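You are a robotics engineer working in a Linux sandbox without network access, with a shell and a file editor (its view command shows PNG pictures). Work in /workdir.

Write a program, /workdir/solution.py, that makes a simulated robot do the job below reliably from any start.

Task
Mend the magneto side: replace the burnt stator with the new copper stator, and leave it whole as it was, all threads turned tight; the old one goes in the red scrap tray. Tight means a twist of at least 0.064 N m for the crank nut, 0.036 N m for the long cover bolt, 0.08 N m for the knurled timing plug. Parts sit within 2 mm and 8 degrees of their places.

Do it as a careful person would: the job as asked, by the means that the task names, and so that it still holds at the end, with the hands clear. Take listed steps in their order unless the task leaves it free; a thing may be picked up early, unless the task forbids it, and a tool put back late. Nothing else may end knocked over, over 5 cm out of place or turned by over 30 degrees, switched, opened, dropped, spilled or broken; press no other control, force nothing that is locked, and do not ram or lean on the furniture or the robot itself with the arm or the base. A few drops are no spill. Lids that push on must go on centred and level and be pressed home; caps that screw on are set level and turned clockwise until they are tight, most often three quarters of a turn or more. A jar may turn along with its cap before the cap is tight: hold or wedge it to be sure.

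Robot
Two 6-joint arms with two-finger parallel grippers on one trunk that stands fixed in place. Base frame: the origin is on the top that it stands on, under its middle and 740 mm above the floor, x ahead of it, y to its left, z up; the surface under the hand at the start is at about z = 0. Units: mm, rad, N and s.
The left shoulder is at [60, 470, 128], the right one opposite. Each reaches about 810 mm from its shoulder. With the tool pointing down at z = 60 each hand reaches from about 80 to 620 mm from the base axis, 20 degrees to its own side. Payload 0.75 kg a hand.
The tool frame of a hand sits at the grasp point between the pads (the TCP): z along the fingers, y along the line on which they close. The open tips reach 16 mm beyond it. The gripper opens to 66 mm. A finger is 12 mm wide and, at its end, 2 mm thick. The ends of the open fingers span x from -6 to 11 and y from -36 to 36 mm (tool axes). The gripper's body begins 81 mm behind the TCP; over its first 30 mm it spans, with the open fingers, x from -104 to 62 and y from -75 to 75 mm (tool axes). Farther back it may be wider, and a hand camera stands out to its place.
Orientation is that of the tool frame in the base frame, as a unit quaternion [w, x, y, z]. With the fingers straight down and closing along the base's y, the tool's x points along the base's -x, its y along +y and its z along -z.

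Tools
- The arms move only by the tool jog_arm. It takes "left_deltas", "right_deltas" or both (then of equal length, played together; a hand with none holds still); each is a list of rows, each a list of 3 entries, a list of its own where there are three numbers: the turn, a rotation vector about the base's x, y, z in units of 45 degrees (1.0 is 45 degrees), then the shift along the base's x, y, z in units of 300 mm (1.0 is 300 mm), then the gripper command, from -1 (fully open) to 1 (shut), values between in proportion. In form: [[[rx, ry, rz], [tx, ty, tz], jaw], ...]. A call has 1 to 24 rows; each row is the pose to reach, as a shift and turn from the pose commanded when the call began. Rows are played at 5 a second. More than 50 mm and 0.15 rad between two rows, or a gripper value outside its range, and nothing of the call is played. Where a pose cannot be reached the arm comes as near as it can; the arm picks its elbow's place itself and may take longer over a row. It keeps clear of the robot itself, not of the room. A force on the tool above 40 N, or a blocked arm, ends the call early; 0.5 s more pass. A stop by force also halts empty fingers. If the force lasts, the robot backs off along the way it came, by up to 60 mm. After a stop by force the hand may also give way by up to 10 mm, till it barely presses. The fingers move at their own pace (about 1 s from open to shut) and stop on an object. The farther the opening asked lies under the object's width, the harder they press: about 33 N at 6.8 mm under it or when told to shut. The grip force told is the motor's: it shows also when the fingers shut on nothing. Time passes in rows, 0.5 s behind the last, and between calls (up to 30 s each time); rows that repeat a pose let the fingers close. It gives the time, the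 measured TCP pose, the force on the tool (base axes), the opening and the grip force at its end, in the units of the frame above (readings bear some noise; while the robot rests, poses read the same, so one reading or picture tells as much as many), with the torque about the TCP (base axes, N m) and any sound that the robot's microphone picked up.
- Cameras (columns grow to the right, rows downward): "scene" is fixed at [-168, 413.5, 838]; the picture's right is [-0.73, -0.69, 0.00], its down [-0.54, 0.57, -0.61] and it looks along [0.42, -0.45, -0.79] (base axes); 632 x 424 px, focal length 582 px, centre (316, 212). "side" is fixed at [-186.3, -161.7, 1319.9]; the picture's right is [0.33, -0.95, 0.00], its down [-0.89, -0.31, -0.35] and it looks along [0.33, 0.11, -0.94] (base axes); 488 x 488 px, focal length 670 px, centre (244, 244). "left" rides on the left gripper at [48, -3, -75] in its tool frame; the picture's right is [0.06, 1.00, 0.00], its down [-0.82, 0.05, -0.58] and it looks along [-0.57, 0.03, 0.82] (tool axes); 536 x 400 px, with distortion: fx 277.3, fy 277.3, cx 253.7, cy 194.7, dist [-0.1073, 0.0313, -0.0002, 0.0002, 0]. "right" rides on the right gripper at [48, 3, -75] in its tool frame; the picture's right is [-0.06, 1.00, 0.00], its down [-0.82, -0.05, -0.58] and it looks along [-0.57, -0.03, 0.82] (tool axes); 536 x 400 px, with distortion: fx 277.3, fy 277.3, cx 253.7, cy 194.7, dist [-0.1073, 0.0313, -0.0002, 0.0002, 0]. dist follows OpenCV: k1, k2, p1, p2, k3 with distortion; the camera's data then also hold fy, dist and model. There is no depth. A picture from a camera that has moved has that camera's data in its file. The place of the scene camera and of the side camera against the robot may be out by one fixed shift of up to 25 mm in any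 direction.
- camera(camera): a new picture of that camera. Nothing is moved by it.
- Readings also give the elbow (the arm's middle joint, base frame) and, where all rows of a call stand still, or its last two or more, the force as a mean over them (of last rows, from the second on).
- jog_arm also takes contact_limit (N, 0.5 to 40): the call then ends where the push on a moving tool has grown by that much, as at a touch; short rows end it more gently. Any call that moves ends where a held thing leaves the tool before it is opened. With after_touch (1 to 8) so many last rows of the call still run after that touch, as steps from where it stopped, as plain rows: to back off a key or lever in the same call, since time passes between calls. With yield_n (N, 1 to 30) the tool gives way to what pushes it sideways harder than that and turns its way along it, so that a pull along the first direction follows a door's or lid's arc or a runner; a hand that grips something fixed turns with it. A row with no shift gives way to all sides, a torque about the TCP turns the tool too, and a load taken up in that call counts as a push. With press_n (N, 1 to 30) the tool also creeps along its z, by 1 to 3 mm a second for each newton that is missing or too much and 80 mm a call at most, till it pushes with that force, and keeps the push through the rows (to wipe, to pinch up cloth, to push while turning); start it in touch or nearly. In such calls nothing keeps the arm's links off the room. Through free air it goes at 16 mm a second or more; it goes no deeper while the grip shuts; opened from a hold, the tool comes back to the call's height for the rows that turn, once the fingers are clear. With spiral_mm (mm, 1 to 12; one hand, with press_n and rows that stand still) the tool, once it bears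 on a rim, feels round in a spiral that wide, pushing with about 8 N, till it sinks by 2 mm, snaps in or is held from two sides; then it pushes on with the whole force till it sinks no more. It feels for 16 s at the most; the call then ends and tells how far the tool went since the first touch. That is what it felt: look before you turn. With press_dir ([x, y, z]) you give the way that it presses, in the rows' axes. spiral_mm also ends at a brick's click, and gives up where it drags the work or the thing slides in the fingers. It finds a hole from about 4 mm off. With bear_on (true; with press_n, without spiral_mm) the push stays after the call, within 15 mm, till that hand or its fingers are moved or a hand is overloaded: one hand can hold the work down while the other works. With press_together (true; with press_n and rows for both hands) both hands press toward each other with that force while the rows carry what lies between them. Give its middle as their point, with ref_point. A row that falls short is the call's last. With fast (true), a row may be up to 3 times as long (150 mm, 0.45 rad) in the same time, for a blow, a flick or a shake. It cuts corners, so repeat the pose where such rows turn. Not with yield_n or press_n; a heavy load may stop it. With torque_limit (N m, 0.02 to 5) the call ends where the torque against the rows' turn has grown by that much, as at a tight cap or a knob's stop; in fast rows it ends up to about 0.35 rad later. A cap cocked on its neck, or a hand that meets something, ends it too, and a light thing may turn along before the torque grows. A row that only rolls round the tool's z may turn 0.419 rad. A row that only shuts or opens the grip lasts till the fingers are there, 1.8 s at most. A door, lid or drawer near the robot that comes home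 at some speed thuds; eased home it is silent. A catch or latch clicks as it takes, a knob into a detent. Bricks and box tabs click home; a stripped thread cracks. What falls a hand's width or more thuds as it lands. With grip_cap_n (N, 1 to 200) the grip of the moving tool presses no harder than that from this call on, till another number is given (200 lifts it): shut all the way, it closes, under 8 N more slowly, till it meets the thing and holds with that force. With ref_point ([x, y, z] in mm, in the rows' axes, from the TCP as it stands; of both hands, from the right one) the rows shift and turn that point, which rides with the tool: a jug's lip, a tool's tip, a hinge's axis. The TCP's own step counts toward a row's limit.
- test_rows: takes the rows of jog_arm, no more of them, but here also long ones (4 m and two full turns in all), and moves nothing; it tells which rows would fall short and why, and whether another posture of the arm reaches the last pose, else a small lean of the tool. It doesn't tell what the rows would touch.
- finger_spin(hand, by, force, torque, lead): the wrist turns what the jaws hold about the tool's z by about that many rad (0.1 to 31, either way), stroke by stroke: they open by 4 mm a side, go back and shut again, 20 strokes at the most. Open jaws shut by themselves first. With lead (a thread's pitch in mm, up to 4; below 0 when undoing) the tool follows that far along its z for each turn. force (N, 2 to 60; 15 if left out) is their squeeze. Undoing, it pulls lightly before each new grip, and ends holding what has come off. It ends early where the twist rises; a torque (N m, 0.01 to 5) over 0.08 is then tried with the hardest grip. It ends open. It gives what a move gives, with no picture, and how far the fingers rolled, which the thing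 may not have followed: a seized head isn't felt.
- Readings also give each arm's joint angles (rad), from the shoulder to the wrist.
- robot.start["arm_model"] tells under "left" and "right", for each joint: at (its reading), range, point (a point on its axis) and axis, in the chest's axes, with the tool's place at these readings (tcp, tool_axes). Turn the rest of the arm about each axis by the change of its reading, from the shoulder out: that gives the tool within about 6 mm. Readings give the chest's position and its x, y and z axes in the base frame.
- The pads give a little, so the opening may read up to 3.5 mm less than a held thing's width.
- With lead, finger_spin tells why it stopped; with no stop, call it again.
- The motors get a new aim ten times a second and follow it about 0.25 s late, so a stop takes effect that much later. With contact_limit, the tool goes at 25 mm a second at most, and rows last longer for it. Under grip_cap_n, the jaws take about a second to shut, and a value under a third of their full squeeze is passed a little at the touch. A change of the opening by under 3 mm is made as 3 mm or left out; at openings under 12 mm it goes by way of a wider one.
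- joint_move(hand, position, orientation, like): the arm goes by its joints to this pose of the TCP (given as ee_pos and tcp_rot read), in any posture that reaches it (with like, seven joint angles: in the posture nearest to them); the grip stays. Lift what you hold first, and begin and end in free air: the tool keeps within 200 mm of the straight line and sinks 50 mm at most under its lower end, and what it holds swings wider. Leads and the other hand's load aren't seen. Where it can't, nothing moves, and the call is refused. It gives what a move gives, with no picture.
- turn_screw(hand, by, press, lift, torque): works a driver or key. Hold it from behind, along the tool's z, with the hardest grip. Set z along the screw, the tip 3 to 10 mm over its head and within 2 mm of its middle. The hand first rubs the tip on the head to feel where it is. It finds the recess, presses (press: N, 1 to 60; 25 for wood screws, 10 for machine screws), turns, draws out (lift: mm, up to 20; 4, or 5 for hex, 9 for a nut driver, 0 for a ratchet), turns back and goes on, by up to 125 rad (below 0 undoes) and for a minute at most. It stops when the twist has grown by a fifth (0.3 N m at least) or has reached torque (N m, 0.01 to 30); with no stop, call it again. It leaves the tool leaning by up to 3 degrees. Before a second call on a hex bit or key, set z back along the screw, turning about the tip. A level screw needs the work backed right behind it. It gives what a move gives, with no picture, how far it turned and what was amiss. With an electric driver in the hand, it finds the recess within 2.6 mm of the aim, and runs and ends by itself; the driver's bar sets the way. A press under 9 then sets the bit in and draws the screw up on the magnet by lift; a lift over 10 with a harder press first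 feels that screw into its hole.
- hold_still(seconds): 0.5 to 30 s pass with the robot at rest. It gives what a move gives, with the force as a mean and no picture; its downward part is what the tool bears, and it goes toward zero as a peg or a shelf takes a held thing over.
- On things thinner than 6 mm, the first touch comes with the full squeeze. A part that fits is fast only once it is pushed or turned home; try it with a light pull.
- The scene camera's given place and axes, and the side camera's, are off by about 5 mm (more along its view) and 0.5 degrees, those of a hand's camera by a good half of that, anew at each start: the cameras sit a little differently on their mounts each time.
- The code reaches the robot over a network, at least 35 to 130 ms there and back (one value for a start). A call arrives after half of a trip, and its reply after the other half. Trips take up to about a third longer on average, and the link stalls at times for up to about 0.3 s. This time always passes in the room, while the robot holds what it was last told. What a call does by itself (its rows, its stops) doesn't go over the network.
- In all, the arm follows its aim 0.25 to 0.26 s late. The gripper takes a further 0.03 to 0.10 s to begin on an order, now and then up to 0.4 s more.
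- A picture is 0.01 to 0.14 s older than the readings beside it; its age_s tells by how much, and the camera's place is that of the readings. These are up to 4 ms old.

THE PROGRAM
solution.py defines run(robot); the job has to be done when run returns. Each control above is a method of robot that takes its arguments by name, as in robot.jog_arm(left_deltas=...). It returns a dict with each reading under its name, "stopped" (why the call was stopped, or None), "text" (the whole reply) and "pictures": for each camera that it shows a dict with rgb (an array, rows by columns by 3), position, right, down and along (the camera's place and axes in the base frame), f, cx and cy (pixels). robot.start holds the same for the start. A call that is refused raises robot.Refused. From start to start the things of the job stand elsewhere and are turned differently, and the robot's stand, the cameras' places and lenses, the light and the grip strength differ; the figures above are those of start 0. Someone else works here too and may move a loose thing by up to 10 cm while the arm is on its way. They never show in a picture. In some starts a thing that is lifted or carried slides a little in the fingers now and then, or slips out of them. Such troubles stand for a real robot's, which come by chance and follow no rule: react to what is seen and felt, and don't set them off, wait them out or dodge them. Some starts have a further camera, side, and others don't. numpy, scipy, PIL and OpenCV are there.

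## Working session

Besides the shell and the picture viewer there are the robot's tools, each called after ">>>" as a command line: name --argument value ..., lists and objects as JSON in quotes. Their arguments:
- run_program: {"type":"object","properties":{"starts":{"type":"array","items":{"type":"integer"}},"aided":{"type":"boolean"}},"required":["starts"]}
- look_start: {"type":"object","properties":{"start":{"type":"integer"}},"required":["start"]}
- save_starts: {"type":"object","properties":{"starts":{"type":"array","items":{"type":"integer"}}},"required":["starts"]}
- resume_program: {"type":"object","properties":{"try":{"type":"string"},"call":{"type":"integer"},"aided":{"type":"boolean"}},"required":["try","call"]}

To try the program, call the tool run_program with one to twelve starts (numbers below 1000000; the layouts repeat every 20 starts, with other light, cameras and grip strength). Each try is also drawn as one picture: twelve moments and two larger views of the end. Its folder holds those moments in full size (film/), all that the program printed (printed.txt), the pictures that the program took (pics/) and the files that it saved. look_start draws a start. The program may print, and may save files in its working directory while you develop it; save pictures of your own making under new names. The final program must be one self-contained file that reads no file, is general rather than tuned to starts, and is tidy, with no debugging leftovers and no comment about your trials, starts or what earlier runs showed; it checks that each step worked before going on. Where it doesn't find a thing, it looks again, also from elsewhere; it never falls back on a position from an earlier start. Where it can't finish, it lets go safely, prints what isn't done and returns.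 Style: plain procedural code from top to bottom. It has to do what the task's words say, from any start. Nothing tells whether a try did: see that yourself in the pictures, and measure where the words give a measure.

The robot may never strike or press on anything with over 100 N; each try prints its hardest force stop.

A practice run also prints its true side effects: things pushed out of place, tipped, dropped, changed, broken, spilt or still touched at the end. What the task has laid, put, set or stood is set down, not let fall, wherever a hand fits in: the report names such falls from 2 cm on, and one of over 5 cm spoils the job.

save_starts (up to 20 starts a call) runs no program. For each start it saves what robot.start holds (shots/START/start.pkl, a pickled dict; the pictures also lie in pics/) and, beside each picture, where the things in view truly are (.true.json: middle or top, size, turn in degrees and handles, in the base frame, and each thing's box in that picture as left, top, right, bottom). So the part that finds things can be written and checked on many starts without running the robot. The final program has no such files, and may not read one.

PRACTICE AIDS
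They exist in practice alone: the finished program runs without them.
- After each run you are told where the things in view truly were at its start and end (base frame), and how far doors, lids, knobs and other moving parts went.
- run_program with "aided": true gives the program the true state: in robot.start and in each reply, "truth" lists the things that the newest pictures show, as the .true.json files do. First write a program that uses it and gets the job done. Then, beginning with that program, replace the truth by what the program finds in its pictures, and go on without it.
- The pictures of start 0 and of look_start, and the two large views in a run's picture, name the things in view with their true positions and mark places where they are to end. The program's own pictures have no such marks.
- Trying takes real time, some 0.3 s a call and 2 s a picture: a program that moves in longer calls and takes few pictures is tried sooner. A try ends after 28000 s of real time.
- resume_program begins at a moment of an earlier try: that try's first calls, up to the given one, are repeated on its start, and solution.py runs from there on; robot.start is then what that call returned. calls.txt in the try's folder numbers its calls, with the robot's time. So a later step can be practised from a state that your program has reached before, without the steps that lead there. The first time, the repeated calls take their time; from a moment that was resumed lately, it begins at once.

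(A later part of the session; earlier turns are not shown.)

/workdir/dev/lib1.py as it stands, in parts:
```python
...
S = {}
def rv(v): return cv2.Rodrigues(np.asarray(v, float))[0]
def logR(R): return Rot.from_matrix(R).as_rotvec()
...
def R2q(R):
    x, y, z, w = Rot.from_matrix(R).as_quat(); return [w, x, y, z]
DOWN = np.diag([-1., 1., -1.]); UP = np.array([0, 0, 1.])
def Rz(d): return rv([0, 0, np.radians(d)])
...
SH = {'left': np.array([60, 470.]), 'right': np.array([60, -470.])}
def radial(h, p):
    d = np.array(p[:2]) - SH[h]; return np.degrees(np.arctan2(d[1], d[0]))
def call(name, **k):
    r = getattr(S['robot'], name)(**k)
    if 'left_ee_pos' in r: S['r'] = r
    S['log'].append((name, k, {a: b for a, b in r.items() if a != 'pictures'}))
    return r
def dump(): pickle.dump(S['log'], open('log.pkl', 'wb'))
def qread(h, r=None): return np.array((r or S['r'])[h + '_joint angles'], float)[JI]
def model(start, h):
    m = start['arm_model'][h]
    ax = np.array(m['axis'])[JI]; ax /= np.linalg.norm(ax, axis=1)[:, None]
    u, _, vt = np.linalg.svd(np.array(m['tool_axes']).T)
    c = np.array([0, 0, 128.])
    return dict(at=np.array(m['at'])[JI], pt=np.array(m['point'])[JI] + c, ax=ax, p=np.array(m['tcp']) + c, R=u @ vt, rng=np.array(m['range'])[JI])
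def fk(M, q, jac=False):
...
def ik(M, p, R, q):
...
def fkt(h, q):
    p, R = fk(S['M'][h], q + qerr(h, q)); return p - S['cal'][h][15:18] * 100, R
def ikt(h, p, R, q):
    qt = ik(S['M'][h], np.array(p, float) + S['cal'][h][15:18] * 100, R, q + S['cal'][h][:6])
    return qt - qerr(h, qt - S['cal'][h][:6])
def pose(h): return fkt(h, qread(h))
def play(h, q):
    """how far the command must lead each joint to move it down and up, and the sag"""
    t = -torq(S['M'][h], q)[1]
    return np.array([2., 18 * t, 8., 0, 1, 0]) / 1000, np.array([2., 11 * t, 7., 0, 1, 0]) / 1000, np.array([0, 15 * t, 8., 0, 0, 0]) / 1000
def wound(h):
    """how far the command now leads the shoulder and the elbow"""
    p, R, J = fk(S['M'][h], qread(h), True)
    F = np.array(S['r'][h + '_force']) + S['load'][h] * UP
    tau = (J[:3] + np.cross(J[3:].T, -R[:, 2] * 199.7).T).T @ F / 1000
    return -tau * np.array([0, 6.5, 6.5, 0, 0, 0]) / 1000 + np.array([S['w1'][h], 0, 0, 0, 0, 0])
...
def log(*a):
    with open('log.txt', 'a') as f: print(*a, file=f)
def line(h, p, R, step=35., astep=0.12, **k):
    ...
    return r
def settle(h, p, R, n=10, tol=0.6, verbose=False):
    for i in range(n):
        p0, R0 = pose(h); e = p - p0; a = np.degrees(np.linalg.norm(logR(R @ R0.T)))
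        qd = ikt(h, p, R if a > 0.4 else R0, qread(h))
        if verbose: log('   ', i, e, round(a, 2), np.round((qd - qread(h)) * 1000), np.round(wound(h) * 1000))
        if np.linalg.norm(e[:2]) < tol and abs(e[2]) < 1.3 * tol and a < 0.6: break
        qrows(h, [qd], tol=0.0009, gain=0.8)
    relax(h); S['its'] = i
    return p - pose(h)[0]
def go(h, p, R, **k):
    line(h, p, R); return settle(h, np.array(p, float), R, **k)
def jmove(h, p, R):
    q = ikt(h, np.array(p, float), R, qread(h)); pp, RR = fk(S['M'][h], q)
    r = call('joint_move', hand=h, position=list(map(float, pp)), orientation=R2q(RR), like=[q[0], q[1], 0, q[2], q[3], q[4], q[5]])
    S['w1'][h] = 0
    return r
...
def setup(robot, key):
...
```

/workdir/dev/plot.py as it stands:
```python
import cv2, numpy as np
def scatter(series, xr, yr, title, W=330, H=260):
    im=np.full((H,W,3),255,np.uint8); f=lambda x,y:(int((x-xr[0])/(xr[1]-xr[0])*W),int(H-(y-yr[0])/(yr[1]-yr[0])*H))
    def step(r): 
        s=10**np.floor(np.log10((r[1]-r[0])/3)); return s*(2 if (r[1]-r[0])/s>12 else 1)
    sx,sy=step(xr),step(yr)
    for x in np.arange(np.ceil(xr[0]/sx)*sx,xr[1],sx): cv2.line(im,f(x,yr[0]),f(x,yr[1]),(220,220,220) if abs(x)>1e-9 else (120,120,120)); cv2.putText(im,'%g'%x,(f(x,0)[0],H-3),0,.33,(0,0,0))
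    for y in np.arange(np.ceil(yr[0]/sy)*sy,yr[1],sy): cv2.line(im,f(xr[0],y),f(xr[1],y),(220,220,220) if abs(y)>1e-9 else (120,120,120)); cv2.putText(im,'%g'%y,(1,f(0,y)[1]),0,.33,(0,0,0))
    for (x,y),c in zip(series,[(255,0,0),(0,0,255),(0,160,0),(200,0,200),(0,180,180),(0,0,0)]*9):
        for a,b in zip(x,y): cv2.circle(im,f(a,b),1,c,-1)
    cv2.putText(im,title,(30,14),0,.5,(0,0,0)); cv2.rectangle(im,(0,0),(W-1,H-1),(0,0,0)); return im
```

```bash
cd /workdir; cat runs/008_start16/log.txt
```

```text
    0 [ 1.59 -0.42  1.54] 0.42 [-2. -1. -4. -1. -2. -3.] [-0. 11. 11.  0.  0.  0.]
    1 [-1.36  1.06 -1.16] 0.47 [-0. -1.  5.  4.  2.  4.] [ -2. -12.  -2.   0.   0.   0.]
    2 [-1.09  1.   -1.33] 0.54 [-0.  1.  3.  3.  4.  4.] [  0. -19.   6.   0.   0.   0.]
    3 [ 0.14  0.5  -0.43] 0.26 [-1. -1.  3.  0. -2. -1.] [0. 3. 6. 0. 0. 0.]
0 0 [ 1.59 -0.42  1.54] 3 [ 0.68  0.37 -0.43] [ 0.68  0.37 -0.43] [-1.1, 2.7, -2.4]
    0 [ 0.75 -2.44  2.48] 0.82 [-0. -1. -7.  4. -5. -5.] [ 0. 12. 12.  0.  0.  0.]
    1 [ 0.25  1.81 -1.68] 0.25 [-3. -4. 11.  0. -7. -3.] [-2. -7. -9.  0.  0.  0.]
    2 [ 0.41  1.54 -0.03] 0.78 [-2.  4. -5. -1. 12.  6.] [ -3. -12.   9.   0.   0.   0.]
    3 [ 0.66  0.35 -2.11] 0.26 [-2.  1.  6.  0. -7. -2.] [-3. 12. -6.  0.  0.  0.]
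    4 [0.42 0.76 0.57] 0.47 [-2.  4. -7.  1. 11. -0.] [-3.  4. 11.  0.  0.  0.]
    5 [-1.19  0.44 -0.57] 0.26 [ 2. -3.  6. -0. -3.  2.] [ -1.   4. -14.   0.   0.   0.]
    6 [-0.09 -1.38  2.11] 0.31 [  2.   3. -11.   0.   8.   2.] [ 3. -9.  9.  0.  0.  0.]
    7 [-0.74 -0.31  0.02] 0.12 [ 2. -0.  0.  0. -0.  2.] [  3.   6. -13.   0.   0.   0.]
    8 [ 0.88 -0.03  0.02] 0.25 [-2.  2. -2. -0.  1. -2.] [0. 3. 3. 0. 0. 0.]
    9 [ 0.53 -0.2   0.75] 0.59 [-2. -5.  4.  3. -9. -3.] [-2.  8. -4.  0.  0.  0.]
0 -15 [ 0.75 -2.44  2.48] 9 [0.29 0.2  0.16] [0.29 0.2  0.16] [-0.9, 0.4, -2.9]
    0 [ 1.   -1.7   1.75] 0.6 [-0. -1. -5.  1. -4. -3.] [-2.  8. 13.  0.  0.  0.]
    1 [-0.3   0.46 -0.32] 0.24 [ 0. -2.  3. -0. -2.  0.] [  0. -14.  -8.   0.   0.   0.]
0 -25 [ 1.   -1.7   1.75] 1 [-0.63  1.77 -1.1 ] [-1.04  0.95 -0.5 ] [0.2, -1.9, 0.3]
    0 [1.46 1.84 2.85] 0.3 [-4. -3. -5.  0.  8. -4.] [-2. 12. -9.  0.  0.  0.]
    1 [ 0.85  0.91 -0.43] 0.29 [-2. -2.  5. -0. -3. -2.] [ -3. -16. -10.   0.   0.   0.]
    2 [ 0.58 -0.62 -0.32] 0.3 [-0.  4. -5. -0.  1. -0.] [ -3. -20.   2.   0.   0.   0.]
    3 [ 0.2   0.08 -0.32] 0.18 [-0. -0.  1. -0. -1. -0.] [ 0. 12.  4.  0.  0.  0.]
1 0 [1.46 1.84 2.85] 3 [ 0.03  0.39 -2.82] [ 0.03  0.39 -2.82] [-6.3, 12.1, -7.1]
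    0 [ 0.95 -1.29  1.94] 0.72 [ 0. -3. -1. -1. -8.  3.] [  0. -16.  10.   0.   0.   0.]
    1 [-0.31  0.19 -1.82] 0.53 [ 0.  6. -3.  1.  6.  3.] [  0. -17. -10.   0.   0.   0.]
    2 [-0.86  1.17 -1.98] 0.57 [ 0.  2.  4.  1.  4. -2.] [ 0.  9. -7.  0.  0.  0.]
    3 [ 0.23 -0.81  0.73] 0.19 [ 0.  4. -8.  0.  5.  0.] [ 0.  6. -2.  0.  0.  0.]
    4 [ 0.25 -0.84  3.52] 0.66 [ 0. -5. -3.  1. -3. -2.] [ 0. 10. -9.  0.  0.  0.]
    5 [-0.17 -0.9   2.32] 0.63 [ 0. -5.  1.  3. -6. -2.] [  0. -21. -14.   0.   0.   0.]
    6 [ 0.03 -0.43  0.61] 0.18 [ 0.  2. -5.  0.  3.  0.] [  0. -22.   7.   0.   0.   0.]
1 -15 [ 0.95 -1.29  1.94] 6 [0.2  0.09 0.01] [0.2  0.09 0.01] [-8.5, 14.7, -7.1]
    0 [ 0.64 -1.55  1.7 ] 0.56 [ 0. -1. -5.  1. -4.  3.] [0. 4. 9. 0. 0. 0.]
    1 [-0.06  0.55  0.51] 0.2 [-0. -2.  2.  0.  0. -0.] [  0.  -3. -12.   0.   0.   0.]
1 -25 [ 0.64 -1.55  1.7 ] 1 [0.13 0.21 1.11] [0.24 0.   1.52] [2.1, -4.3, 1.5]
2 0 [-1.6   0.35  2.4 ] 8 [-0.14 -0.37  0.  ] [-0.14 -0.37  0.  ] [-1.9, 2.1, -1.6]
2 -15 [ 1.3  -1.05 -0.32] 6 [ 0.08 -0.48 -0.34] [ 0.08 -0.48 -0.34] [2.0, -4.4, 1.7]
2 -25 [-0.27  0.16 -0.44] 0 [-0.27  0.16 -0.44] [-0.79  0.69 -0.41] [-1.2, 3.7, -2.3]
3 0 [1.44 0.12 1.17] 6 [-0.27  0.1  -1.4 ] [-0.27  0.1  -1.4 ] [0.7, -0.8, 2.8]
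3 -15 [-1.    0.73 -0.62] 9 [ 1.02  0.09 -0.51] [ 1.02  0.09 -0.51] [0.6, -3.3, 1.5]
3 -25 [-0.05  0.55  1.84] 9 [-0.7  -0.89  1.36] [-0.87 -0.5   1.25] [-2.9, 6.7, -1.9]
4 0 [ 0.48 -1.63  0.4 ] 1 [-0.12  0.39 -0.01] [-0.12  0.39 -0.01] [2.9, -5.9, 4.0]
4 -15 [ 0.22 -0.27 -0.35] 0 [0.87 0.22 0.24] [0.87 0.22 0.24] [-1.5, 2.4, -1.0]
4 -25 [-0.38  0.03 -1.42] 1 [-0.38  0.02  0.07] [-0.6   0.02 -0.73] [0.6, -1.7, 0.3]
5 0 [-0.76  1.34  1.09] 3 [0.39 0.16 0.21] [0.39 0.16 0.21] [-1.9, 5.9, -3.0]
5 -15 [ 0.59 -1.78  1.69] 4 [ 0.47 -0.03  0.56] [ 0.47 -0.03  0.56] [2.6, -5.4, 3.6]
5 -25 [-0.69  0.17 -0.64] 8 [-0.36  0.42  0.09] [ 0.02 -0.46  1.59] [0.9, -4.1, 2.6]
6 0 [0.43 2.13 0.1 ] 9 [-0.15  0.88  0.93] [-0.15  0.88  0.93] [4.0, -11.1, 6.0]
6 -15 [-1.51  0.52 -2.68] 6 [-0.25  0.07 -0.91] [-0.25  0.07 -0.91] [0.6, -0.5, -1.2]
6 -25 [-0.02 -0.5   0.52] 0 [-0.28  0.14  1.46] [0.27 1.26 0.26] [-1.6, 4.0, -2.5]
7 0 [ 0.19  0.74 -0.64] 2 [-0.31 -0.28  0.4 ] [-0.31 -0.28  0.4 ] [1.3, -3.9, 2.2]
7 -15 [ 0.07 -1.11  0.02] 1 [-0.52  2.31  0.62] [-0.52  2.31  0.62] [-0.2, 0.5, -1.8]
7 -25 [ 0.85 -0.72  1.4 ] 3 [ 0.07 -1.11  2.41] [ 0.16 -1.32  2.71] [-0.3, -1.5, 1.3]
8 0 [-1.1  -1.02 -2.55] 4 [0.26 0.06 0.21] [0.26 0.06 0.21] [-1.1, 2.3, -0.1]
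8 -15 [ 0.69 -0.6   1.4 ] 9 [0.25 0.14 1.46] [0.25 0.14 1.46] [-3.4, 4.8, -2.2]
8 -25 [ 0.69 -0.54  0.64] 2 [0.01 0.52 0.08] [0.34 0.73 0.08] [1.3, -3.3, 1.8]
9 0 [2.83 2.3  0.1 ] 4 [ 0.81 -0.7  -0.12] [ 0.81 -0.7  -0.12] [-5.0, 12.5, -7.4]
9 -15 [ 1.07 -1.35  2.91] 9 [ 0.25 -1.9   0.56] [ 0.25 -1.9   0.56] [-4.1, 10.7, -5.9]
9 -25 [ 0.5  -2.52  2.2 ] 4 [-0.24 -0.67  0.83] [-0.48 -0.07  0.42] [-1.5, 5.2, -1.8]
10 0 [-0.79 -1.01  1.46] 9 [ 0.   -0.36  0.27] [ 0.   -0.36  0.27] [5.1, -9.7, 6.6]
10 -15 [ 0.04 -0.44 -0.62] 0 [ 0.6  -0.72  3.56] [ 0.6  -0.72  3.56] [-4.6, 11.0, -6.3]
10 -25 [ 0.92 -2.44  3.18] 9 [ 0.03 -0.42  1.85] [-0.59 -0.49  1.55] [-0.4, 0.2, 0.5]
11 0 [-0.55 -0.25 -1.45] 9 [-0.28  0.08  1.53] [-0.28  0.08  1.53] [2.7, -2.9, 3.0]
11 -15 [-0.36  0.22 -2.67] 2 [-0.31  0.12  0.03] [-0.31  0.12  0.03] [-1.3, 3.2, -1.6]
11 -25 [ 0.44 -1.16  1.63] 7 [-0.16 -0.13  0.5 ] [ 0.18 -0.71  1.4 ] [2.3, -3.9, 2.6]
```

```bash
cd /workdir; cat > /tmp/a.py <<'E'
exec(open('/workdir/dev/lib1.py').read()); exec(open('/workdir/dev/plot.py').read())
import glob
D=[pickle.load(open(f,'rb')) for f in sorted(glob.glob('runs/007*/sys.pkl'))]
rows=[]
for a,M in D[:1]:
  for hi,h in enumerate(SH):
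    A=a[:,hi]; o=[]; prev=None
    for k in range(len(A)):
        p,R,J=fk(M[h],A[k,12:18],True); Jw=J[:3]+np.cross(J[3:].T,-R[:,2]*199.7).T
        tau=A[k,18:21]@Jw/1000+A[k,21:24]@J[3:]
        tgt=A[k,12:18]-tau*np.array([6.5,6.5,6.5,6.5,6.5,6.5])/1000-np.array([0,11,7,0,0,0])/1000
        pc,Rc=fk(M[h],A[k,6:12]); pt,Rt=fk(M[h],tgt)
        B=Rz(radial(h,p))
        o.append(np.r_[(tgt-A[k,6:12])*1000,(pt-pc)@B,logR(Rt@Rc.T)@B*1000,(pc-prev[0])@B if prev else np.zeros(3),logR(Rc@prev[1].T)@B*1000 if prev else np.zeros(3)]); prev=pc,Rc
    o=np.array(o); print(h,'sd',o.std(0)); print(np.corrcoef(o.T)[:12])
    rows.append([scatter([(o[:,i],o[:,j])],xr,yr,t) for i,j,xr,yr,t in((2,4,(-15,15),(-15,15),'d3 d5'),(16,10,(-50,50),(-15,15),'step pitch / err'),(17,11,(-20,20),(-15,15),'step yaw / err'),(12,6,(-15,15),(-5,5),'step r/err'))]+[scatter([(np.arange(160),o[:,10]),(np.arange(160),o[:,11])],(0,160),(-15,15),'time')])
cv2.imwrite('/tmp/m.png',np.vstack([np.hstack(r) for r in rows]))
E
python3 /tmp/a.py
```

```text
left sd [ 2.12  3.53  4.33  2.1   3.05  2.94  0.69  0.93  1.29  2.11  3.78  3.14  2.9   1.61  6.37  3.76 18.29  5.83]
[[ 1.    0.02  0.   -0.14  0.03  0.26 -0.03 -0.89 -0.02  0.14  0.04 -0.43  0.    0.47  0.05  0.01 -0.06  0.33]
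 [ 0.02  1.   -0.58 -0.19  0.58  0.07  0.62  0.07 -0.57  0.19  0.74  0.05  0.16 -0.02 -0.15 -0.11  0.14 -0.04]
 [ 0.   -0.58  1.    0.23 -0.8  -0.12 -0.84 -0.1  -0.34 -0.22 -0.04 -0.11 -0.03  0.11 -0.29  0.05  0.25  0.13]
 [-0.14 -0.19  0.23  1.   -0.25 -0.06 -0.16 -0.32 -0.01 -1.   -0.11  0.06  0.01  0.32  0.04  0.51 -0.04 -0.12]
 [ 0.03  0.58 -0.8  -0.25  1.    0.12  0.39  0.08  0.14  0.24  0.43  0.09  0.12 -0.08  0.26 -0.07 -0.31 -0.11]
 [ 0.26  0.07 -0.12 -0.06  0.12  1.    0.07 -0.22  0.05  0.05  0.02  0.75 -0.03  0.14  0.13  0.14 -0.11 -0.47]
 [-0.03  0.62 -0.84 -0.16  0.39  0.07  1.    0.09  0.13  0.16 -0.06  0.08 -0.01 -0.1   0.1  -0.05  0.   -0.08]
 [-0.89  0.07 -0.1  -0.32  0.08 -0.22  0.09  1.    0.02  0.32  0.01  0.39 -0.01 -0.59 -0.07 -0.24  0.08 -0.27]
 [-0.02 -0.57 -0.34 -0.01  0.14  0.05  0.13  0.02  1.    0.   -0.82  0.06 -0.15 -0.08  0.46  0.09 -0.41 -0.09]
 [ 0.14  0.19 -0.22 -1.    0.24  0.05  0.16  0.32  0.    1.    0.12 -0.07 -0.01 -0.32 -0.05 -0.5   0.04  0.13]
 [ 0.04  0.74 -0.04 -0.11  0.43  0.02 -0.06  0.01 -0.82  0.12  1.   -0.01  0.2   0.05 -0.26 -0.11  0.16  0.02]
 [-0.43  0.05 -0.11  0.06  0.09  0.75  0.08  0.39  0.06 -0.07 -0.01  1.   -0.02 -0.18  0.09  0.13 -0.06 -0.67]]
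right sd [ 2.24  3.03  3.79  2.7   2.91  3.28  0.78  0.87  1.17  2.65  3.82  3.21  3.24  1.3   6.39  4.05 20.4   5.86]
[[ 1.   -0.02  0.05 -0.28 -0.09  0.33  0.01  0.81 -0.03 -0.28 -0.03  0.39 -0.   -0.35 -0.09  0.15  0.08 -0.19]
 [-0.02  1.   -0.47 -0.06  0.41 -0.12  0.46 -0.05 -0.53 -0.06  0.64  0.12  0.05  0.02 -0.19  0.05  0.16 -0.03]
 [ 0.05 -0.47  1.    0.06 -0.62  0.16 -0.81  0.08 -0.5   0.07  0.14 -0.14 -0.22 -0.02 -0.35  0.01  0.35 -0.03]
 [-0.28 -0.06  0.06  1.   -0.11 -0.47 -0.    0.34 -0.01  1.   -0.07  0.15 -0.03 -0.35  0.03 -0.59 -0.   -0.06]
 [-0.09  0.41 -0.62 -0.11  1.   -0.16  0.07 -0.15  0.19 -0.11  0.47  0.12  0.2   0.11  0.19  0.08 -0.29 -0.06]
 [ 0.33 -0.12  0.16 -0.47 -0.16  1.   -0.09  0.04 -0.04 -0.45 -0.05 -0.73 -0.08  0.02 -0.12  0.25  0.14  0.39]
 [ 0.01  0.46 -0.81 -0.    0.07 -0.09  1.    0.01  0.34 -0.   -0.39  0.09  0.13 -0.07  0.23 -0.07 -0.16  0.07]
 [ 0.81 -0.05  0.08  0.34 -0.15  0.04  0.01  1.   -0.03  0.34 -0.07  0.48 -0.02 -0.56 -0.07 -0.21  0.08 -0.22]
 [-0.03 -0.53 -0.5  -0.01  0.19 -0.04  0.34 -0.03  1.   -0.01 -0.76  0.01  0.17  0.    0.52 -0.06 -0.49  0.06]
 [-0.28 -0.06  0.07  1.   -0.11 -0.45 -0.    0.34 -0.01  1.   -0.07  0.14 -0.03 -0.35  0.03 -0.59  0.   -0.05]
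 [-0.03  0.64  0.14 -0.07  0.47 -0.05 -0.39 -0.07 -0.76 -0.07  1.    0.05 -0.03  0.08 -0.35  0.11  0.26 -0.1 ]
 [ 0.39  0.12 -0.14  0.15  0.12 -0.73  0.09  0.48  0.01  0.14  0.05  1.    0.08 -0.22  0.05 -0.08 -0.08 -0.53]]
```

View /tmp/m.png

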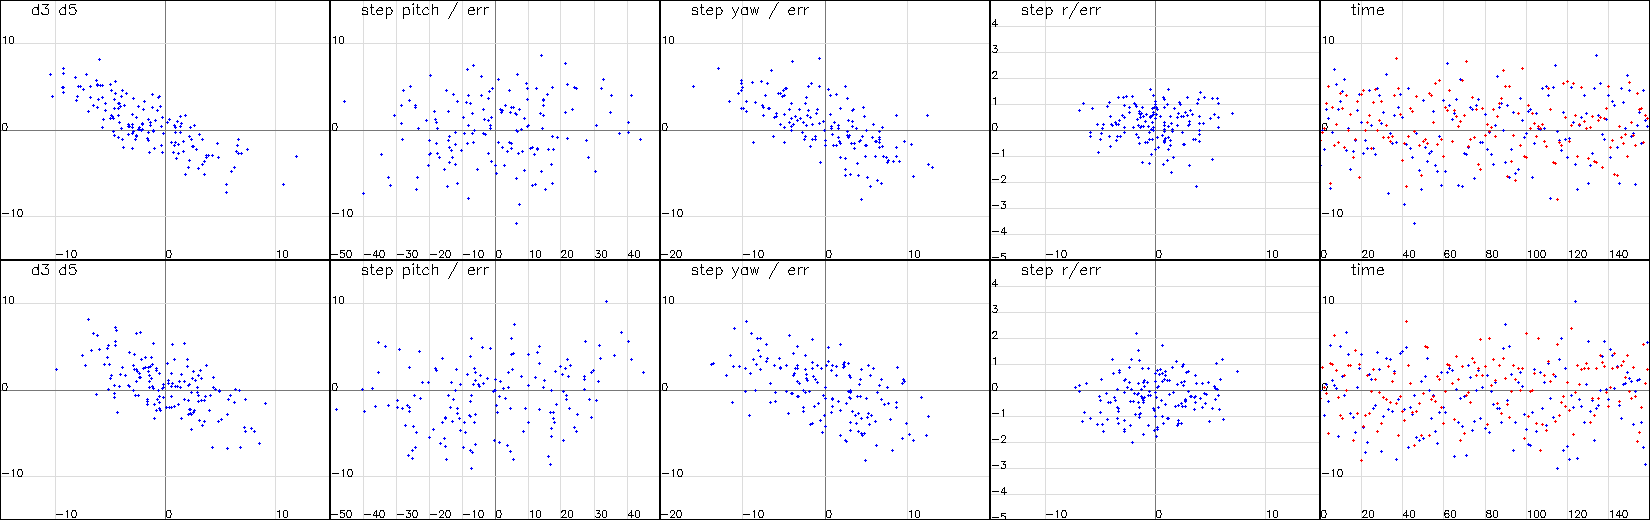

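```bash
cd /workdir; cp /tmp/a.py /tmp/sysan.py; cat > /tmp/p.py <<'E'
def run(robot):
    setup(robot, 16)
    S['M'] = {h: model(robot.start, h) for h in SH}; S['cal'] = {h: np.zeros(18) for h in SH}
    rng = np.random.default_rng(0); qc = {}; out = []
    P = {'left': np.array([300, 130, 190.]), 'right': np.array([290, -170, 170.])}
    for h in SH:
        R = Rz(radial(h, P[h])) @ DOWN; jmove(h, P[h], R); qc[h] = ik(S['M'][h], P[h], R, qread(h))
    q0 = dict(qc)
    for i in range(160):
        rows = {}; before = {h: qread(h) for h in SH}
        for h in SH:
            dn, up, g = play(h, qc[h]); q = before[h]; b = (dn + up) / 2 + 0.002
            new = q - g + b * rng.uniform(-1.7, 1.7, 6) + (q0[h] - q) * 0.05
            p0, R0 = fk(S['M'][h], qc[h]); rr = []
            for w in (0.025 if h == 'left' else 0.06, 0, 0):
                p, R = fk(S['M'][h], new + [0, 0, 0, 0, 0, w])
                rr.append([list(logR(R @ R0.T) / (np.pi / 4)), list((p - p0) / 300), -1])
            rows[h + '_deltas'] = rr; qc[h] = new
        r = call('jog_arm', **rows)
        out.append([np.r_[before[h], qc[h], qread(h), r[h + '_force'], r[h + '_moment'], r['clock']] for h in SH])
    pickle.dump((np.array(out), S['M']), open('sys.pkl', 'wb'))
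E
cat dev/lib1.py /tmp/p.py > solution.py
```

```text
(no output)
```

>>> run_program --starts '[16]' --aided true

```text
start 16: the program ran to its end; ended at 204 s after 162 calls; force stops 0; side effects: none; picture: runs/009_start16/film.png
truly, at the start (base frame, mm): small sprocket middle [270.0, -72.0, 69.0], turned -90.0 degrees; domed magneto cover middle [244.0, 69.0, 94.0], turned -90.0 degrees; neutral switch middle [200.0, -65.0, 64.0], turned -90.0 degrees; copper stator middle [61.0, -233.0, 8.0], turned 158.0 degrees; sprocket collar middle [270.0, -72.0, 81.0], turned -90.0 degrees; long cover bolt middle [316.0, 22.0, 88.0], turned -90.0 degrees; long cover bolt middle [242.0, 140.0, 88.0], turned -90.0 degrees; long cover bolt middle [177.0, 18.0, 88.0], turned -90.0 degrees; knurled timing plug middle [245.0, 60.0, 130.0], turned -90.0 degrees; mag scrap top [210.0, 274.0, 4.0], turned -95.0 degrees; red scrap tray middle [210.0, 274.0, 11.0], turned -95.0 degrees; leaflet middle [513.0, -98.0, 133.0], turned -88.0 degrees
truly, at the end (base frame, mm): small sprocket middle [270.0, -72.0, 69.0], turned -90.0 degrees; domed magneto cover middle [244.0, 69.0, 94.0], turned -90.0 degrees; neutral switch middle [200.0, -65.0, 64.0], turned -90.0 degrees; copper stator middle [61.0, -233.0, 8.0], turned 158.0 degrees; sprocket collar middle [270.0, -72.0, 81.0], turned -90.0 degrees; long cover bolt middle [316.0, 22.0, 88.0], turned -90.0 degrees; long cover bolt middle [242.0, 140.0, 88.0], turned -90.0 degrees; long cover bolt middle [177.0, 18.0, 88.0], turned -90.0 degrees; knurled timing plug middle [245.0, 60.0, 130.0], turned -90.0 degrees; mag scrap top [210.0, 274.0, 4.0], turned -95.0 degrees; red scrap tray middle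 [210.0, 274.0, 11.0], turned -95.0 degrees; leaflet middle [513.0, -98.0, 133.0], turned -88.0 degrees
```

```bash
cd /workdir; sed -i 's/007/009/; s/; print(np.corrcoef(o.T)\[:12\])//' /tmp/sysan.py; cat >> /tmp/sysan.py <<'E'
a=D[0][0]
r=[scatter([((a[:,hi,6+j]-a[:,hi,j])*1000,(a[:,hi,12+j]-a[:,hi,j])*1000) for hi in(0,1)],(-45,25) if j in(1,2) else (-15,15),(-20,20),str(j),330) for j in range(5)]
cv2.imwrite('/tmp/m.png',np.vstack([np.hstack(r) for r in rows+[r]]))
E
python3 /tmp/sysan.py
```

```text
left sd [ 2.32  3.38  3.73  1.74  2.36  2.81  0.67  0.96  1.26  1.78  3.38  2.82  2.68  2.02  6.88  2.66 18.42  5.52]
right sd [ 2.15  3.23  3.73  1.77  2.29  2.85  0.78  0.81  1.27  1.78  3.72  2.86  3.2   1.65  6.79  2.63 20.35  5.2 ]
```

View /tmp/m.png

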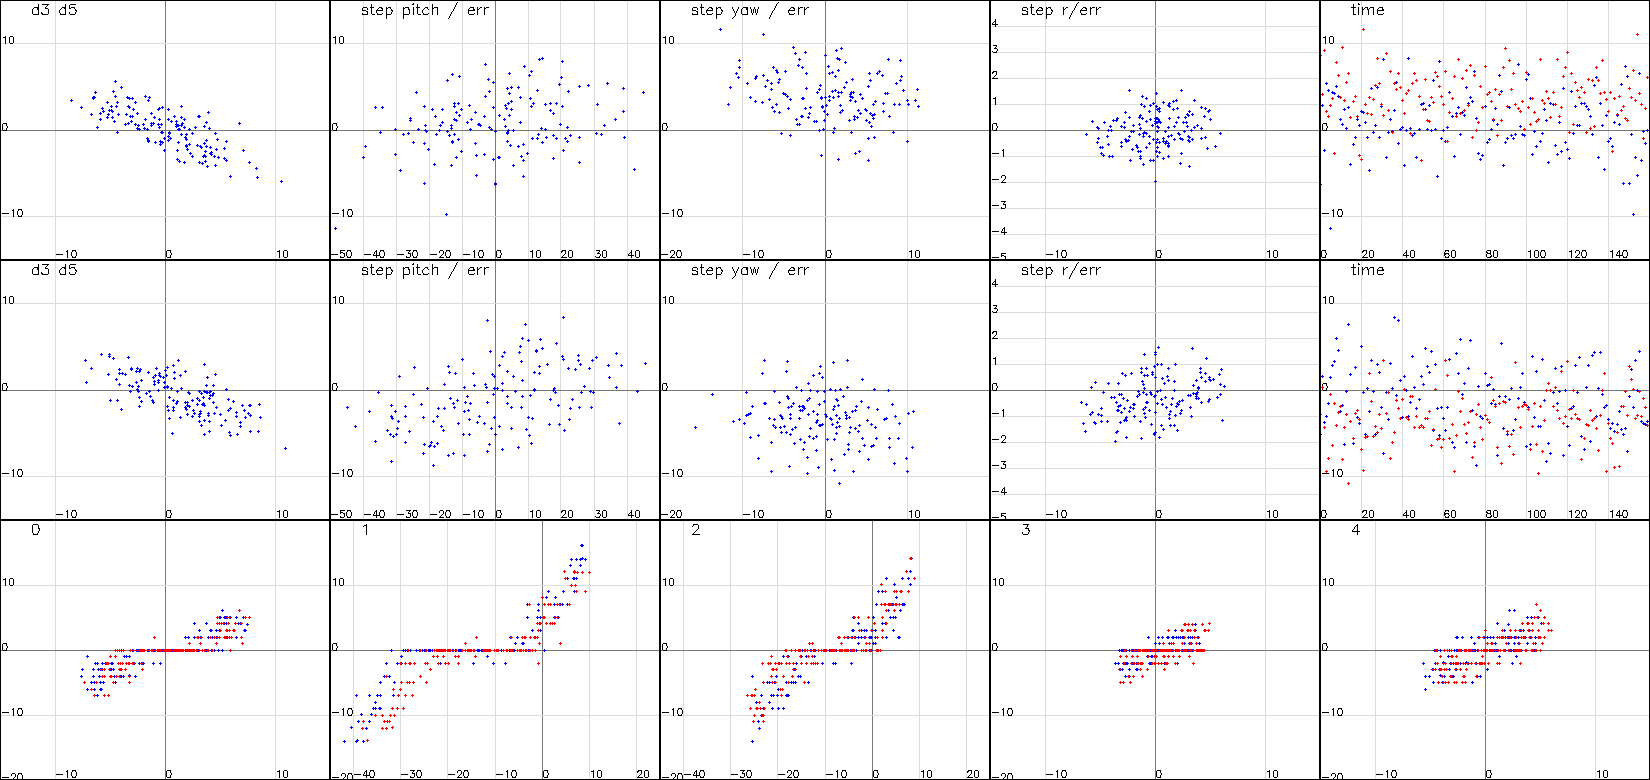

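```bash
cd /workdir; cat > /tmp/a.py <<'E'
exec(open('/workdir/dev/lib1.py').read()); exec(open('/workdir/dev/plot.py').read())
import glob
D=[pickle.load(open(f,'rb')) for f in sorted(glob.glob('runs/00[79]*/sys.pkl'))]
def period(x,e,lo,hi):
    P=np.exp(np.linspace(np.log(lo),np.log(hi),3000)); e=e-e.mean()
    s=np.abs(np.exp(2j*np.pi*x[None]/P[:,None])@e)/np.sqrt((e**2).sum()*len(e)/2); k=s.argmax(); return '%.2f@%.3f'%(s[k],P[k])
for a,M in D:
  for hi,h in enumerate(SH):
    A=a[:,hi]; o=[]; prev=None
    for k in range(len(A)):
        p,R,J=fk(M[h],A[k,12:18],True); Jw=J[:3]+np.cross(J[3:].T,-R[:,2]*199.7).T
        tau=A[k,18:21]@Jw/1000+A[k,21:24]@J[3:]
        tgt=A[k,12:18]-tau*np.array([6.5,6.5,6.5,6.5,6.5,6.5])/1000-np.array([0,11,7,0,0,0])/1000
        pc,Rc=fk(M[h],A[k,6:12]); pt,Rt=fk(M[h],tgt)
        if prev: o.append(np.r_[pt-pc,logR(Rt@Rc.T)*1000,pc-prev[0],logR(Rc@prev[1].T)*1000,(tgt-A[k,6:12])*1000,A[k,6:12]*1000,(A[k,6:12]-A[k-1,6:12])*1000,(A[k,6:12]-A[k,0:6])*1000])
        prev=pc,Rc
    o=np.array(o)
    print(h,'delta',[period(o[:,6+i],o[:,i],*((.5,8) if i<3 else (2,25))) for i in range(6)])
    print(h,'joint',[period(o[:,18+i],o[:,12+i],2,25) for i in range(6)])
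    print('   auto',np.round([np.corrcoef(o[1:,12+i],o[:-1,12+i])[0,1] for i in range(6)],2),'step',np.round([np.corrcoef(o[:,12+i],np.sign(o[:,24+i]))[0,1] for i in range(6)],2),'lead',np.round([np.corrcoef(o[:,12+i],o[:,30+i])[0,1] for i in range(6)],2))
E
python3 /tmp/a.py
```

```text
left delta ['0.27@1.130', '0.19@0.694', '0.22@0.754', '0.19@2.430', '0.23@2.138', '0.61@25.000']
left joint ['0.28@25.000', '0.19@8.407', '0.25@22.903', '0.20@10.084', '0.26@2.111', '0.30@6.100']
   auto [-0.02  0.19  0.3  -0.    0.05 -0.01] step [-0.5   0.19  0.13 -0.44 -0.21 -0.56] lead [-0.61  0.32  0.25 -0.61 -0.28 -0.7 ]
right delta ['0.21@0.601', '0.27@1.001', '0.20@0.929', '0.26@4.839', '0.20@3.296', '0.47@25.000']
right joint ['0.33@25.000', '0.25@2.670', '0.21@4.535', '0.38@12.885', '0.22@9.333', '0.24@15.811']
   auto [-0.04  0.17  0.21 -0.03 -0.03  0.02] step [-0.47  0.24  0.2  -0.49 -0.34 -0.44] lead [-0.64  0.18  0.22 -0.78 -0.39 -0.65]
left delta ['0.32@1.072', '0.20@0.538', '0.26@0.901', '0.24@5.922', '0.26@2.863', '0.64@25.000']
left joint ['0.56@16.687', '0.25@5.755', '0.23@2.118', '0.43@19.698', '0.26@13.507', '0.41@25.000']
   auto [-0.    0.21  0.06 -0.03 -0.06 -0.04] step [-0.5   0.05  0.21 -0.54 -0.27 -0.63] lead [-0.75  0.23  0.27 -0.73 -0.38 -0.83]
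right delta ['0.26@0.830', '0.25@1.420', '0.22@4.138', '0.26@7.535', '0.25@4.232', '0.51@25.000']
right joint ['0.29@16.715', '0.24@2.203', '0.21@2.555', '0.41@20.373', '0.21@25.000', '0.36@23.969']
   auto [-0.07  0.05  0.09 -0.03  0.03  0.04] step [-0.49 -0.01  0.33 -0.54 -0.35 -0.46] lead [-0.67  0.15  0.31 -0.72 -0.46 -0.6 ]
left delta ['0.30@0.782', '0.23@0.958', '0.22@0.532', '0.22@9.069', '0.23@2.029', '0.26@25.000']
left joint ['0.24@2.125', '0.27@14.184', '0.21@10.101', '0.28@10.879', '0.26@25.000', '0.24@6.177']
   auto [ 0.1   0.13  0.2   0.02  0.07 -0.01] step [-0.4   0.32  0.17 -0.31 -0.17 -0.07] lead [-0.51  0.42  0.23 -0.55 -0.26 -0.11]
right delta ['0.16@4.680', '0.21@0.640', '0.25@0.651', '0.24@5.536', '0.18@2.994', '0.19@2.339']
right joint ['0.17@5.220', '0.27@3.184', '0.28@2.547', '0.34@14.100', '0.22@5.878', '0.19@2.203']
   auto [ 0.02  0.23  0.05  0.11 -0.01  0.08] step [-0.51  0.31  0.24 -0.33 -0.32  0.12] lead [-0.58  0.39  0.37 -0.5  -0.33 -0.  ]
```

```bash
cd /workdir; cat > /tmp/a.py <<'E'
exec(open('/workdir/dev/lib1.py').read())
L=pickle.load(open('runs/006_start2/log.pkl','rb'))
q0=None
for n,k,r in L[:14]:
    if 'clock' in r:
        q=qread('left',r); q0=q if q0 is None else q0; print(n,r['clock'],np.round((q-q0)*1000),r['left_force'],r['left_moment'])
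L=pickle.load(open('runs/003_start8/log.pkl','rb'))
c=0
for n,k,r in L:
    if n=='jog_arm' and 'left_deltas' in k:
        c+=1
        if c in range(2,24) or c in range(120,140): print(c,np.round((r['qc']['left']-prev)*1000),np.round((qread('left',r)-r['qc']['left'])*1000),r['left_force'],r['left_moment'])
        prev=r['qc']['left']
E
python3 /tmp/a.py
```

```text
joint_move 2.3 [0. 0. 0. 0. 0. 0.] [7.7, -5.8, 3.7] [0.14, 0.32, -0.01]
jog_arm 4.1 [-2. -2.  4.  0.  0. -3.] [6.9, -5.5, 4.2] [0.15, 0.28, 0.08]
jog_arm 6.2 [-3. -2.  4.  0. -1. -3.] [5.0, -5.1, 3.4] [0.15, 0.28, 0.04]
jog_arm 8.2 [-3. -3.  5.  0. -1. -3.] [6.0, -4.6, 2.6] [0.15, 0.28, 0.01]
jog_arm 10.3 [-3. -3.  5.  0. -3. -3.] [4.8, -4.8, 3.7] [0.17, 0.3, -0.02]
jog_arm 12.4 [-3. -3.  7.  0. -3. -3.] [6.4, -4.5, 3.2] [0.15, 0.28, 0.01]
jog_arm 14.7 [-3. -3.  7.  0. -3. -3.] [4.9, -3.9, 1.1] [0.01, 0.03, 0.01]
jog_arm 17.4 [-3. -5.  7.  0. -3. -3.] [2.6, -1.9, -0.1] [0.03, 0.06, 0.01]
2 [6. 0. 0. 0. 0. 0.] [-3.  6.  4. -1. -0.  3.] [0.9, -1.5, 5.1] [0.33, -0.01, -0.01]
3 [6. 0. 0. 0. 0. 0.] [-2.  6.  6. -1. -3.  3.] [1.8, -3.6, 6.2] [0.33, -0.01, -0.02]
4 [6. 0. 0. 0. 0. 0.] [-3.  6.  6.  1. -3.  3.] [1.5, -4.8, 5.5] [0.32, -0.01, -0.02]
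5 [6. 0. 0. 0. 0. 0.] [-0.  6.  6. -3. -2.  3.] [-1.3, 5.5, -2.1] [-0.31, 0.01, 0.01]
6 [6. 0. 0. 0. 0. 0.] [-3.  6.  8. -1. -2.  2.] [1.6, -5.2, 4.9] [0.29, 0.01, -0.03]
7 [6. 0. 0. 0. 0. 0.] [-2.  6.  8. -1. -3.  2.] [1.2, -1.5, 2.2] [0.0, -0.11, -0.02]
8 [-6.  0.  0.  0.  0.  0.] [ 4.  8.  8. -1. -3.  0.] [0.5, -5.9, 4.9] [0.17, -0.06, 0.02]
9 [-6.  0.  0.  0.  0.  0.] [ 5.  8.  8.  1. -3.  0.] [0.4, -1.4, 1.8] [0.02, -0.1, 0.02]
10 [-6.  0.  0.  0.  0.  0.] [ 4.  8.  8.  1. -2.  0.] [-0.9, 2.3, -0.6] [-0.31, -0.16, -0.02]
11 [-6.  0.  0.  0.  0.  0.] [ 3.  8.  8.  1. -2. -2.] [-1.9, 2.5, -0.4] [-0.27, -0.18, -0.03]
12 [-6.  0.  0.  0.  0.  0.] [ 4.  8.  8.  2. -2. -4.] [1.0, -1.4, 2.8] [0.04, -0.07, 0.02]
13 [-6.  0.  0.  0.  0.  0.] [ 3.  8.  9.  2. -2. -4.] [-0.1, -1.0, 1.3] [0.03, -0.11, 0.02]
14 [-6.  0.  0.  0.  0.  0.] [ 5.  8.  9.  2. -5. -4.] [1.8, -8.4, 5.9] [0.24, 0.21, 0.01]
15 [-6.  0.  0.  0.  0.  0.] [ 1.  8.  9.  2. -5. -4.] [-0.2, -1.1, 0.7] [-0.23, -0.16, 0.02]
16 [-6.  0.  0.  0.  0.  0.] [ 5.  8.  9. -1. -3.  2.] [-2.2, 3.4, -1.2] [-0.28, -0.19, -0.04]
17 [-6.  0.  0.  0.  0.  0.] [ 4.  8.  9.  1. -3.  0.] [-2.9, 7.0, -3.7] [-0.26, -0.19, 0.04]
18 [-6.  0.  0.  0.  0.  0.] [ 3.  8.  9.  1. -2.  0.] [-1.6, 3.8, -1.1] [-0.23, -0.17, -0.01]
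19 [-6.  0.  0.  0.  0.  0.] [ 5.  8.  9.  1. -5.  0.] [2.5, -8.2, 6.4] [0.29, 0.15, -0.03]
20 [-6.  0.  0.  0.  0.  0.] [ 5.  8.  9.  1. -5. -4.] [0.0, -1.5, 0.9] [-0.04, 0.07, -0.01]
21 [-6.  0.  0.  0.  0.  0.] [ 4.  9.  9.  2. -2. -4.] [0.6, -4.1, 3.4] [0.29, 0.15, -0.04]
22 [12.  0.  0.  0.  0.  0.] [-5.  8. 11.  2. -2. -4.] [1.1, -1.4, 0.6] [0.16, 0.1, 0.02]
23 [12.  0.  0.  0.  0.  0.] [-5.  8. 11.  2. -3. -4.] [0.4, -1.8, 2.5] [0.18, 0.13, 0.0]
120 [  0.   0.   0.   0. -20.   0.] [-0. 11.  8. -1.  7.  0.] [-1.5, 1.7, 0.7] [0.27, 0.17, -0.02]
121 [  0.   0.   0.   0. -20.   0.] [-0. 11.  8.  1.  9.  0.] [-2.1, 4.9, -0.9] [0.33, 0.01, -0.01]
122 [ 0.  0.  0.  0. 40.  0.] [-0. 11.  6.  1. -1.  0.] [-1.6, 5.1, -4.1] [-0.33, -0.01, 0.01]
123 [ 0.  0.  0.  0. 40.  0.] [-0. 11.  6.  1. -3.  0.] [-0.3, 0.8, -1.1] [-0.27, -0.19, 0.04]
124 [ 0.  0.  0.  0. 40.  0.] [-0. 11.  6.  2. -6.  0.] [2.0, -6.9, 1.3] [-0.25, -0.11, 0.0]
125 [ 0.  0.  0.  0. 20.  0.] [-0. 11.  8.  1. -0.  0.] [-1.1, 1.8, -1.1] [-0.33, -0.1, -0.03]
126 [ 0.  0.  0.  0.  0. 20.] [-0. 11.  8.  1. -0. -4.] [1.1, -1.9, 0.6] [-0.07, 0.05, 0.0]
127 [ 0.  0.  0.  0.  0. 20.] [-0. 11.  8.  1. -0. -2.] [0.6, -3.2, 0.7] [-0.05, 0.11, -0.02]
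128 [ 0.  0.  0.  0.  0. 20.] [-0. 11.  8.  1. -0. -8.] [1.4, -2.9, 0.7] [-0.08, 0.03, -0.01]
129 [ 0.  0.  0.  0.  0. 20.] [-0. 11.  8.  1. -0. -7.] [-0.8, 3.4, -1.7] [-0.19, 0.03, -0.04]
130 [ 0.  0.  0.  0.  0. 20.] [-0. 11.  8.  1. -0. -1.] [1.0, -2.0, 0.6] [-0.06, 0.07, 0.0]
131 [ 0.  0.  0.  0.  0. 20.] [-0. 11.  8.  1. -0. -7.] [1.1, -2.2, 0.3] [-0.06, 0.01, -0.04]
132 [ 0.  0.  0.  0.  0. 20.] [-0. 11.  8.  1. -0.  0.] [-1.4, 8.0, -4.4] [-0.27, -0.05, -0.01]
133 [  0.   0.   0.   0.   0. -20.] [-0. 11.  8.  1. -0.  6.] [0.3, -2.4, 0.7] [-0.1, 0.01, 0.01]
134 [  0.   0.   0.   0.   0. -20.] [-0. 11.  8.  1. -0.  1.] [1.4, -2.3, 0.2] [-0.11, 0.03, 0.03]
135 [  0.   0.   0.   0.   0. -20.] [-0. 11.  8.  1. -0.  2.] [-1.5, 3.3, -2.6] [-0.15, 0.02, 0.0]
136 [  0.   0.   0.   0.   0. -20.] [-0. 11.  8.  1. -0.  3.] [-0.1, -1.1, 0.4] [0.12, 0.12, 0.04]
137 [  0.   0.   0.   0.   0. -20.] [-0. 11.  8.  1. -0.  0.] [1.2, -5.8, 4.1] [0.22, 0.18, 0.0]
138 [  0.   0.   0.   0.   0. -20.] [-0. 11.  8.  1. -0.  3.] [1.5, -6.6, 3.2] [0.23, 0.15, 0.03]
139 [  0.   0.   0.   0.   0. -20.] [-0. 11.  8.  1. -0.  2.] [1.6, -5.9, 2.6] [0.27, 0.17, 0.03]
```

```bash
cd /workdir; cat > /tmp/a.py <<'E'
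exec(open('/workdir/dev/lib1.py').read()); exec(open('/workdir/dev/plot.py').read())
import glob
D=[pickle.load(open(f,'rb')) for f in sorted(glob.glob('runs/00[79]*/sys.pkl'))]
def period(x,e,lo,hi):
    P=np.exp(np.linspace(np.log(lo),np.log(hi),3000)); e=e-e.mean()
    s=np.abs(np.exp(2j*np.pi*x[None]/P[:,None])@e)/np.sqrt((e**2).sum()*len(e)/2); k=s.argmax(); return '%.2f@%.2f'%(s[k],P[k])
EE=[]
for a,M in D:
  for hi,h in enumerate(SH):
    A=a[:,hi]; o=[]
    for k in range(len(A)):
        p,R,J=fk(M[h],A[k,12:18],True); Jw=J[:3]+np.cross(J[3:].T,-R[:,2]*199.7).T
        tau=A[k,18:21]@Jw/1000+A[k,21:24]@J[3:]
        tgt=A[k,12:18]-tau*np.array([6.5,6.5,6.5,6.5,6.5,6.5])/1000-np.array([0,11,7,0,0,0])/1000
        pc,Rc=fk(M[h],A[k,6:12]); pt,Rt=fk(M[h],tgt)
        qa,qb=np.array(R2q(Rc)),np.array(R2q(Rt)); qa*=np.sign(qa[1]); qb*=np.sign(qb[1])
        eu=Rot.from_matrix(Rc@DOWN).as_euler('xyz'); ev=Rot.from_matrix(Rt@DOWN).as_euler('xyz')
        o.append(np.r_[pc,qa*2000,eu*1000,pt-pc,(qb-qa)*2000,(ev-eu)*1000,(tgt-A[k,6:12])*1000])
    o=np.array(o); EE.append(o[:,20:])
    print(h,[period(o[:,i],o[:,10+i],*((.5,8) if i<3 else (2,25))) for i in range(10)])
for i,j in((0,2),(0,4),(1,3),(0,1)): print(np.round([np.corrcoef(EE[i][:,k],EE[j][:,k])[0,1] for k in range(6)],2))
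E
python3 /tmp/a.py
```

```text
left ['0.22@4.38', '0.25@0.61', '0.29@0.91', '0.24@16.91', '0.22@2.00', '0.34@25.00', '0.24@3.05', '0.22@3.29', '0.31@2.05', '0.20@3.43']
right ['0.20@0.76', '0.25@1.53', '0.27@1.45', '0.21@3.62', '0.22@18.97', '0.21@9.18', '0.21@2.44', '0.41@12.71', '0.23@3.05', '0.22@21.05']
left ['0.26@0.75', '0.25@1.00', '0.25@1.01', '0.29@3.86', '0.37@25.00', '0.36@12.82', '0.21@2.14', '0.42@19.55', '0.26@3.58', '0.35@25.00']
right ['0.20@0.83', '0.22@1.00', '0.26@0.99', '0.23@3.46', '0.24@8.97', '0.23@25.00', '0.25@4.61', '0.42@19.58', '0.28@2.54', '0.23@10.08']
left ['0.20@1.21', '0.20@1.78', '0.30@0.84', '0.23@11.75', '0.24@4.00', '0.17@3.54', '0.19@2.63', '0.23@25.00', '0.23@4.67', '0.23@4.46']
right ['0.26@1.06', '0.28@3.92', '0.27@1.25', '0.24@10.57', '0.23@8.77', '0.23@4.03', '0.18@2.65', '0.25@9.02', '0.27@3.45', '0.26@9.67']
[0.55 0.19 0.32 0.57 0.29 0.71]
[0.39 0.4  0.47 0.52 0.31 0.2 ]
[0.47 0.22 0.21 0.52 0.27 0.51]
[ 0.11 -0.01 -0.02  0.05  0.07  0.08]
```

```bash
cd /workdir; python3 - <<'E'
s=open('dev/lib1.py').read()
a=s.index('def settle('); b=s.index('def go(')
s=s[:a]+'''def settle(h, p, R, n=10, tol=0.6, verbose=False, back=1., g0=0.7, less=0.003):
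    M = S['M'][h]; more = np.zeros(6); last = np.zeros(6)
    for i in range(n + 1):
        q = qread(h); p0, R0 = fkt(h, q); e = p - p0; w = logR(R @ R0.T); a = np.degrees(np.linalg.norm(w))
        s = wound(h); d = ikt(h, p, rv(w * (0.8 if a > 0.6 else 0.2)) @ R0, q) - q
        if verbose: log('   ', i, e, round(a, 2), np.round(d * 1000), np.round(s * 1000))
        if i == n or np.linalg.norm(e[:2]) < tol and abs(e[2]) < 1.4 * tol and a < 0.8 and np.abs(s).max() < 0.008 + (1 - back): break
        dn, up, sag = play(h, q); mv = np.abs(d) > 0.001
        more = np.where(mv & (d * last > 0) & (np.abs(d) > 0.6 * np.abs(last)), more + 0.002, 0); last = d * mv
        lead = mv * np.sign(d) * (np.maximum(np.where(d > 0, up, dn) - less * np.array([0, 1, 1, 0, 0, 0]), 0) + more * [.5, 1, 1, 0, 0, 0])
        pa, Ra = fk(M, q + s - sag); rows = []
        for qc in [q + g0 * d + lead] * 2 + [q + d * g0 + lead * (1 - back)] * (2 if back else 0):
            pb, Rb = fk(M, qc - sag); rows.append([list(logR(Rb @ Ra.T) / (np.pi / 4)), list((pb - pa) / 300), S['jaw'][h]])
        call('jog_arm', **{h + '_deltas': rows}); S['w1'][h] = np.clip(qc[0] - qread(h)[0], -0.003, 0.003)
    S['its'] = i
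    return e
'''+s[b:]
open('dev/lib1.py','w').write(s)
E
cat > /tmp/p.py <<'E'
def run(robot):
    setup(robot, 16); rng = np.random.default_rng(1)
    jmove('right', [250, -380, 280], DOWN); h = 'left'
    for kw in (dict(), dict(less=0.), dict(back=0.), dict(back=0.5, g0=0.5)):
      o = []
      for i in range(7):
        p = np.array([rng.uniform(220, 300), rng.uniform(0, 150), 200.]); R = Rz(radial(h, p) + rng.uniform(-40, 40)) @ DOWN
        for dz in (0, -15, -25):
            line(h, p + dz * UP, R, relax=1 if kw.get('back', 1) else 0); e0 = p + dz * UP - pose(h)[0]
            e = settle(h, p + dz * UP, R, verbose=i < 1 and dz == 0, **kw); n = S['its']
            call('hold_still', seconds=2); e2 = p + dz * UP - pose(h)[0]
            o.append([np.linalg.norm(e0[:2]), abs(e0[2]), n, np.linalg.norm(e[:2]), abs(e[2]), np.linalg.norm(e2[:2]), abs(e2[2])])
      log(kw, np.mean(o, 0), np.max(o, 0), [a[2] for a in o])
    dump()
E
cat dev/lib1.py /tmp/p.py > solution.py
```

```text
(no output)
```

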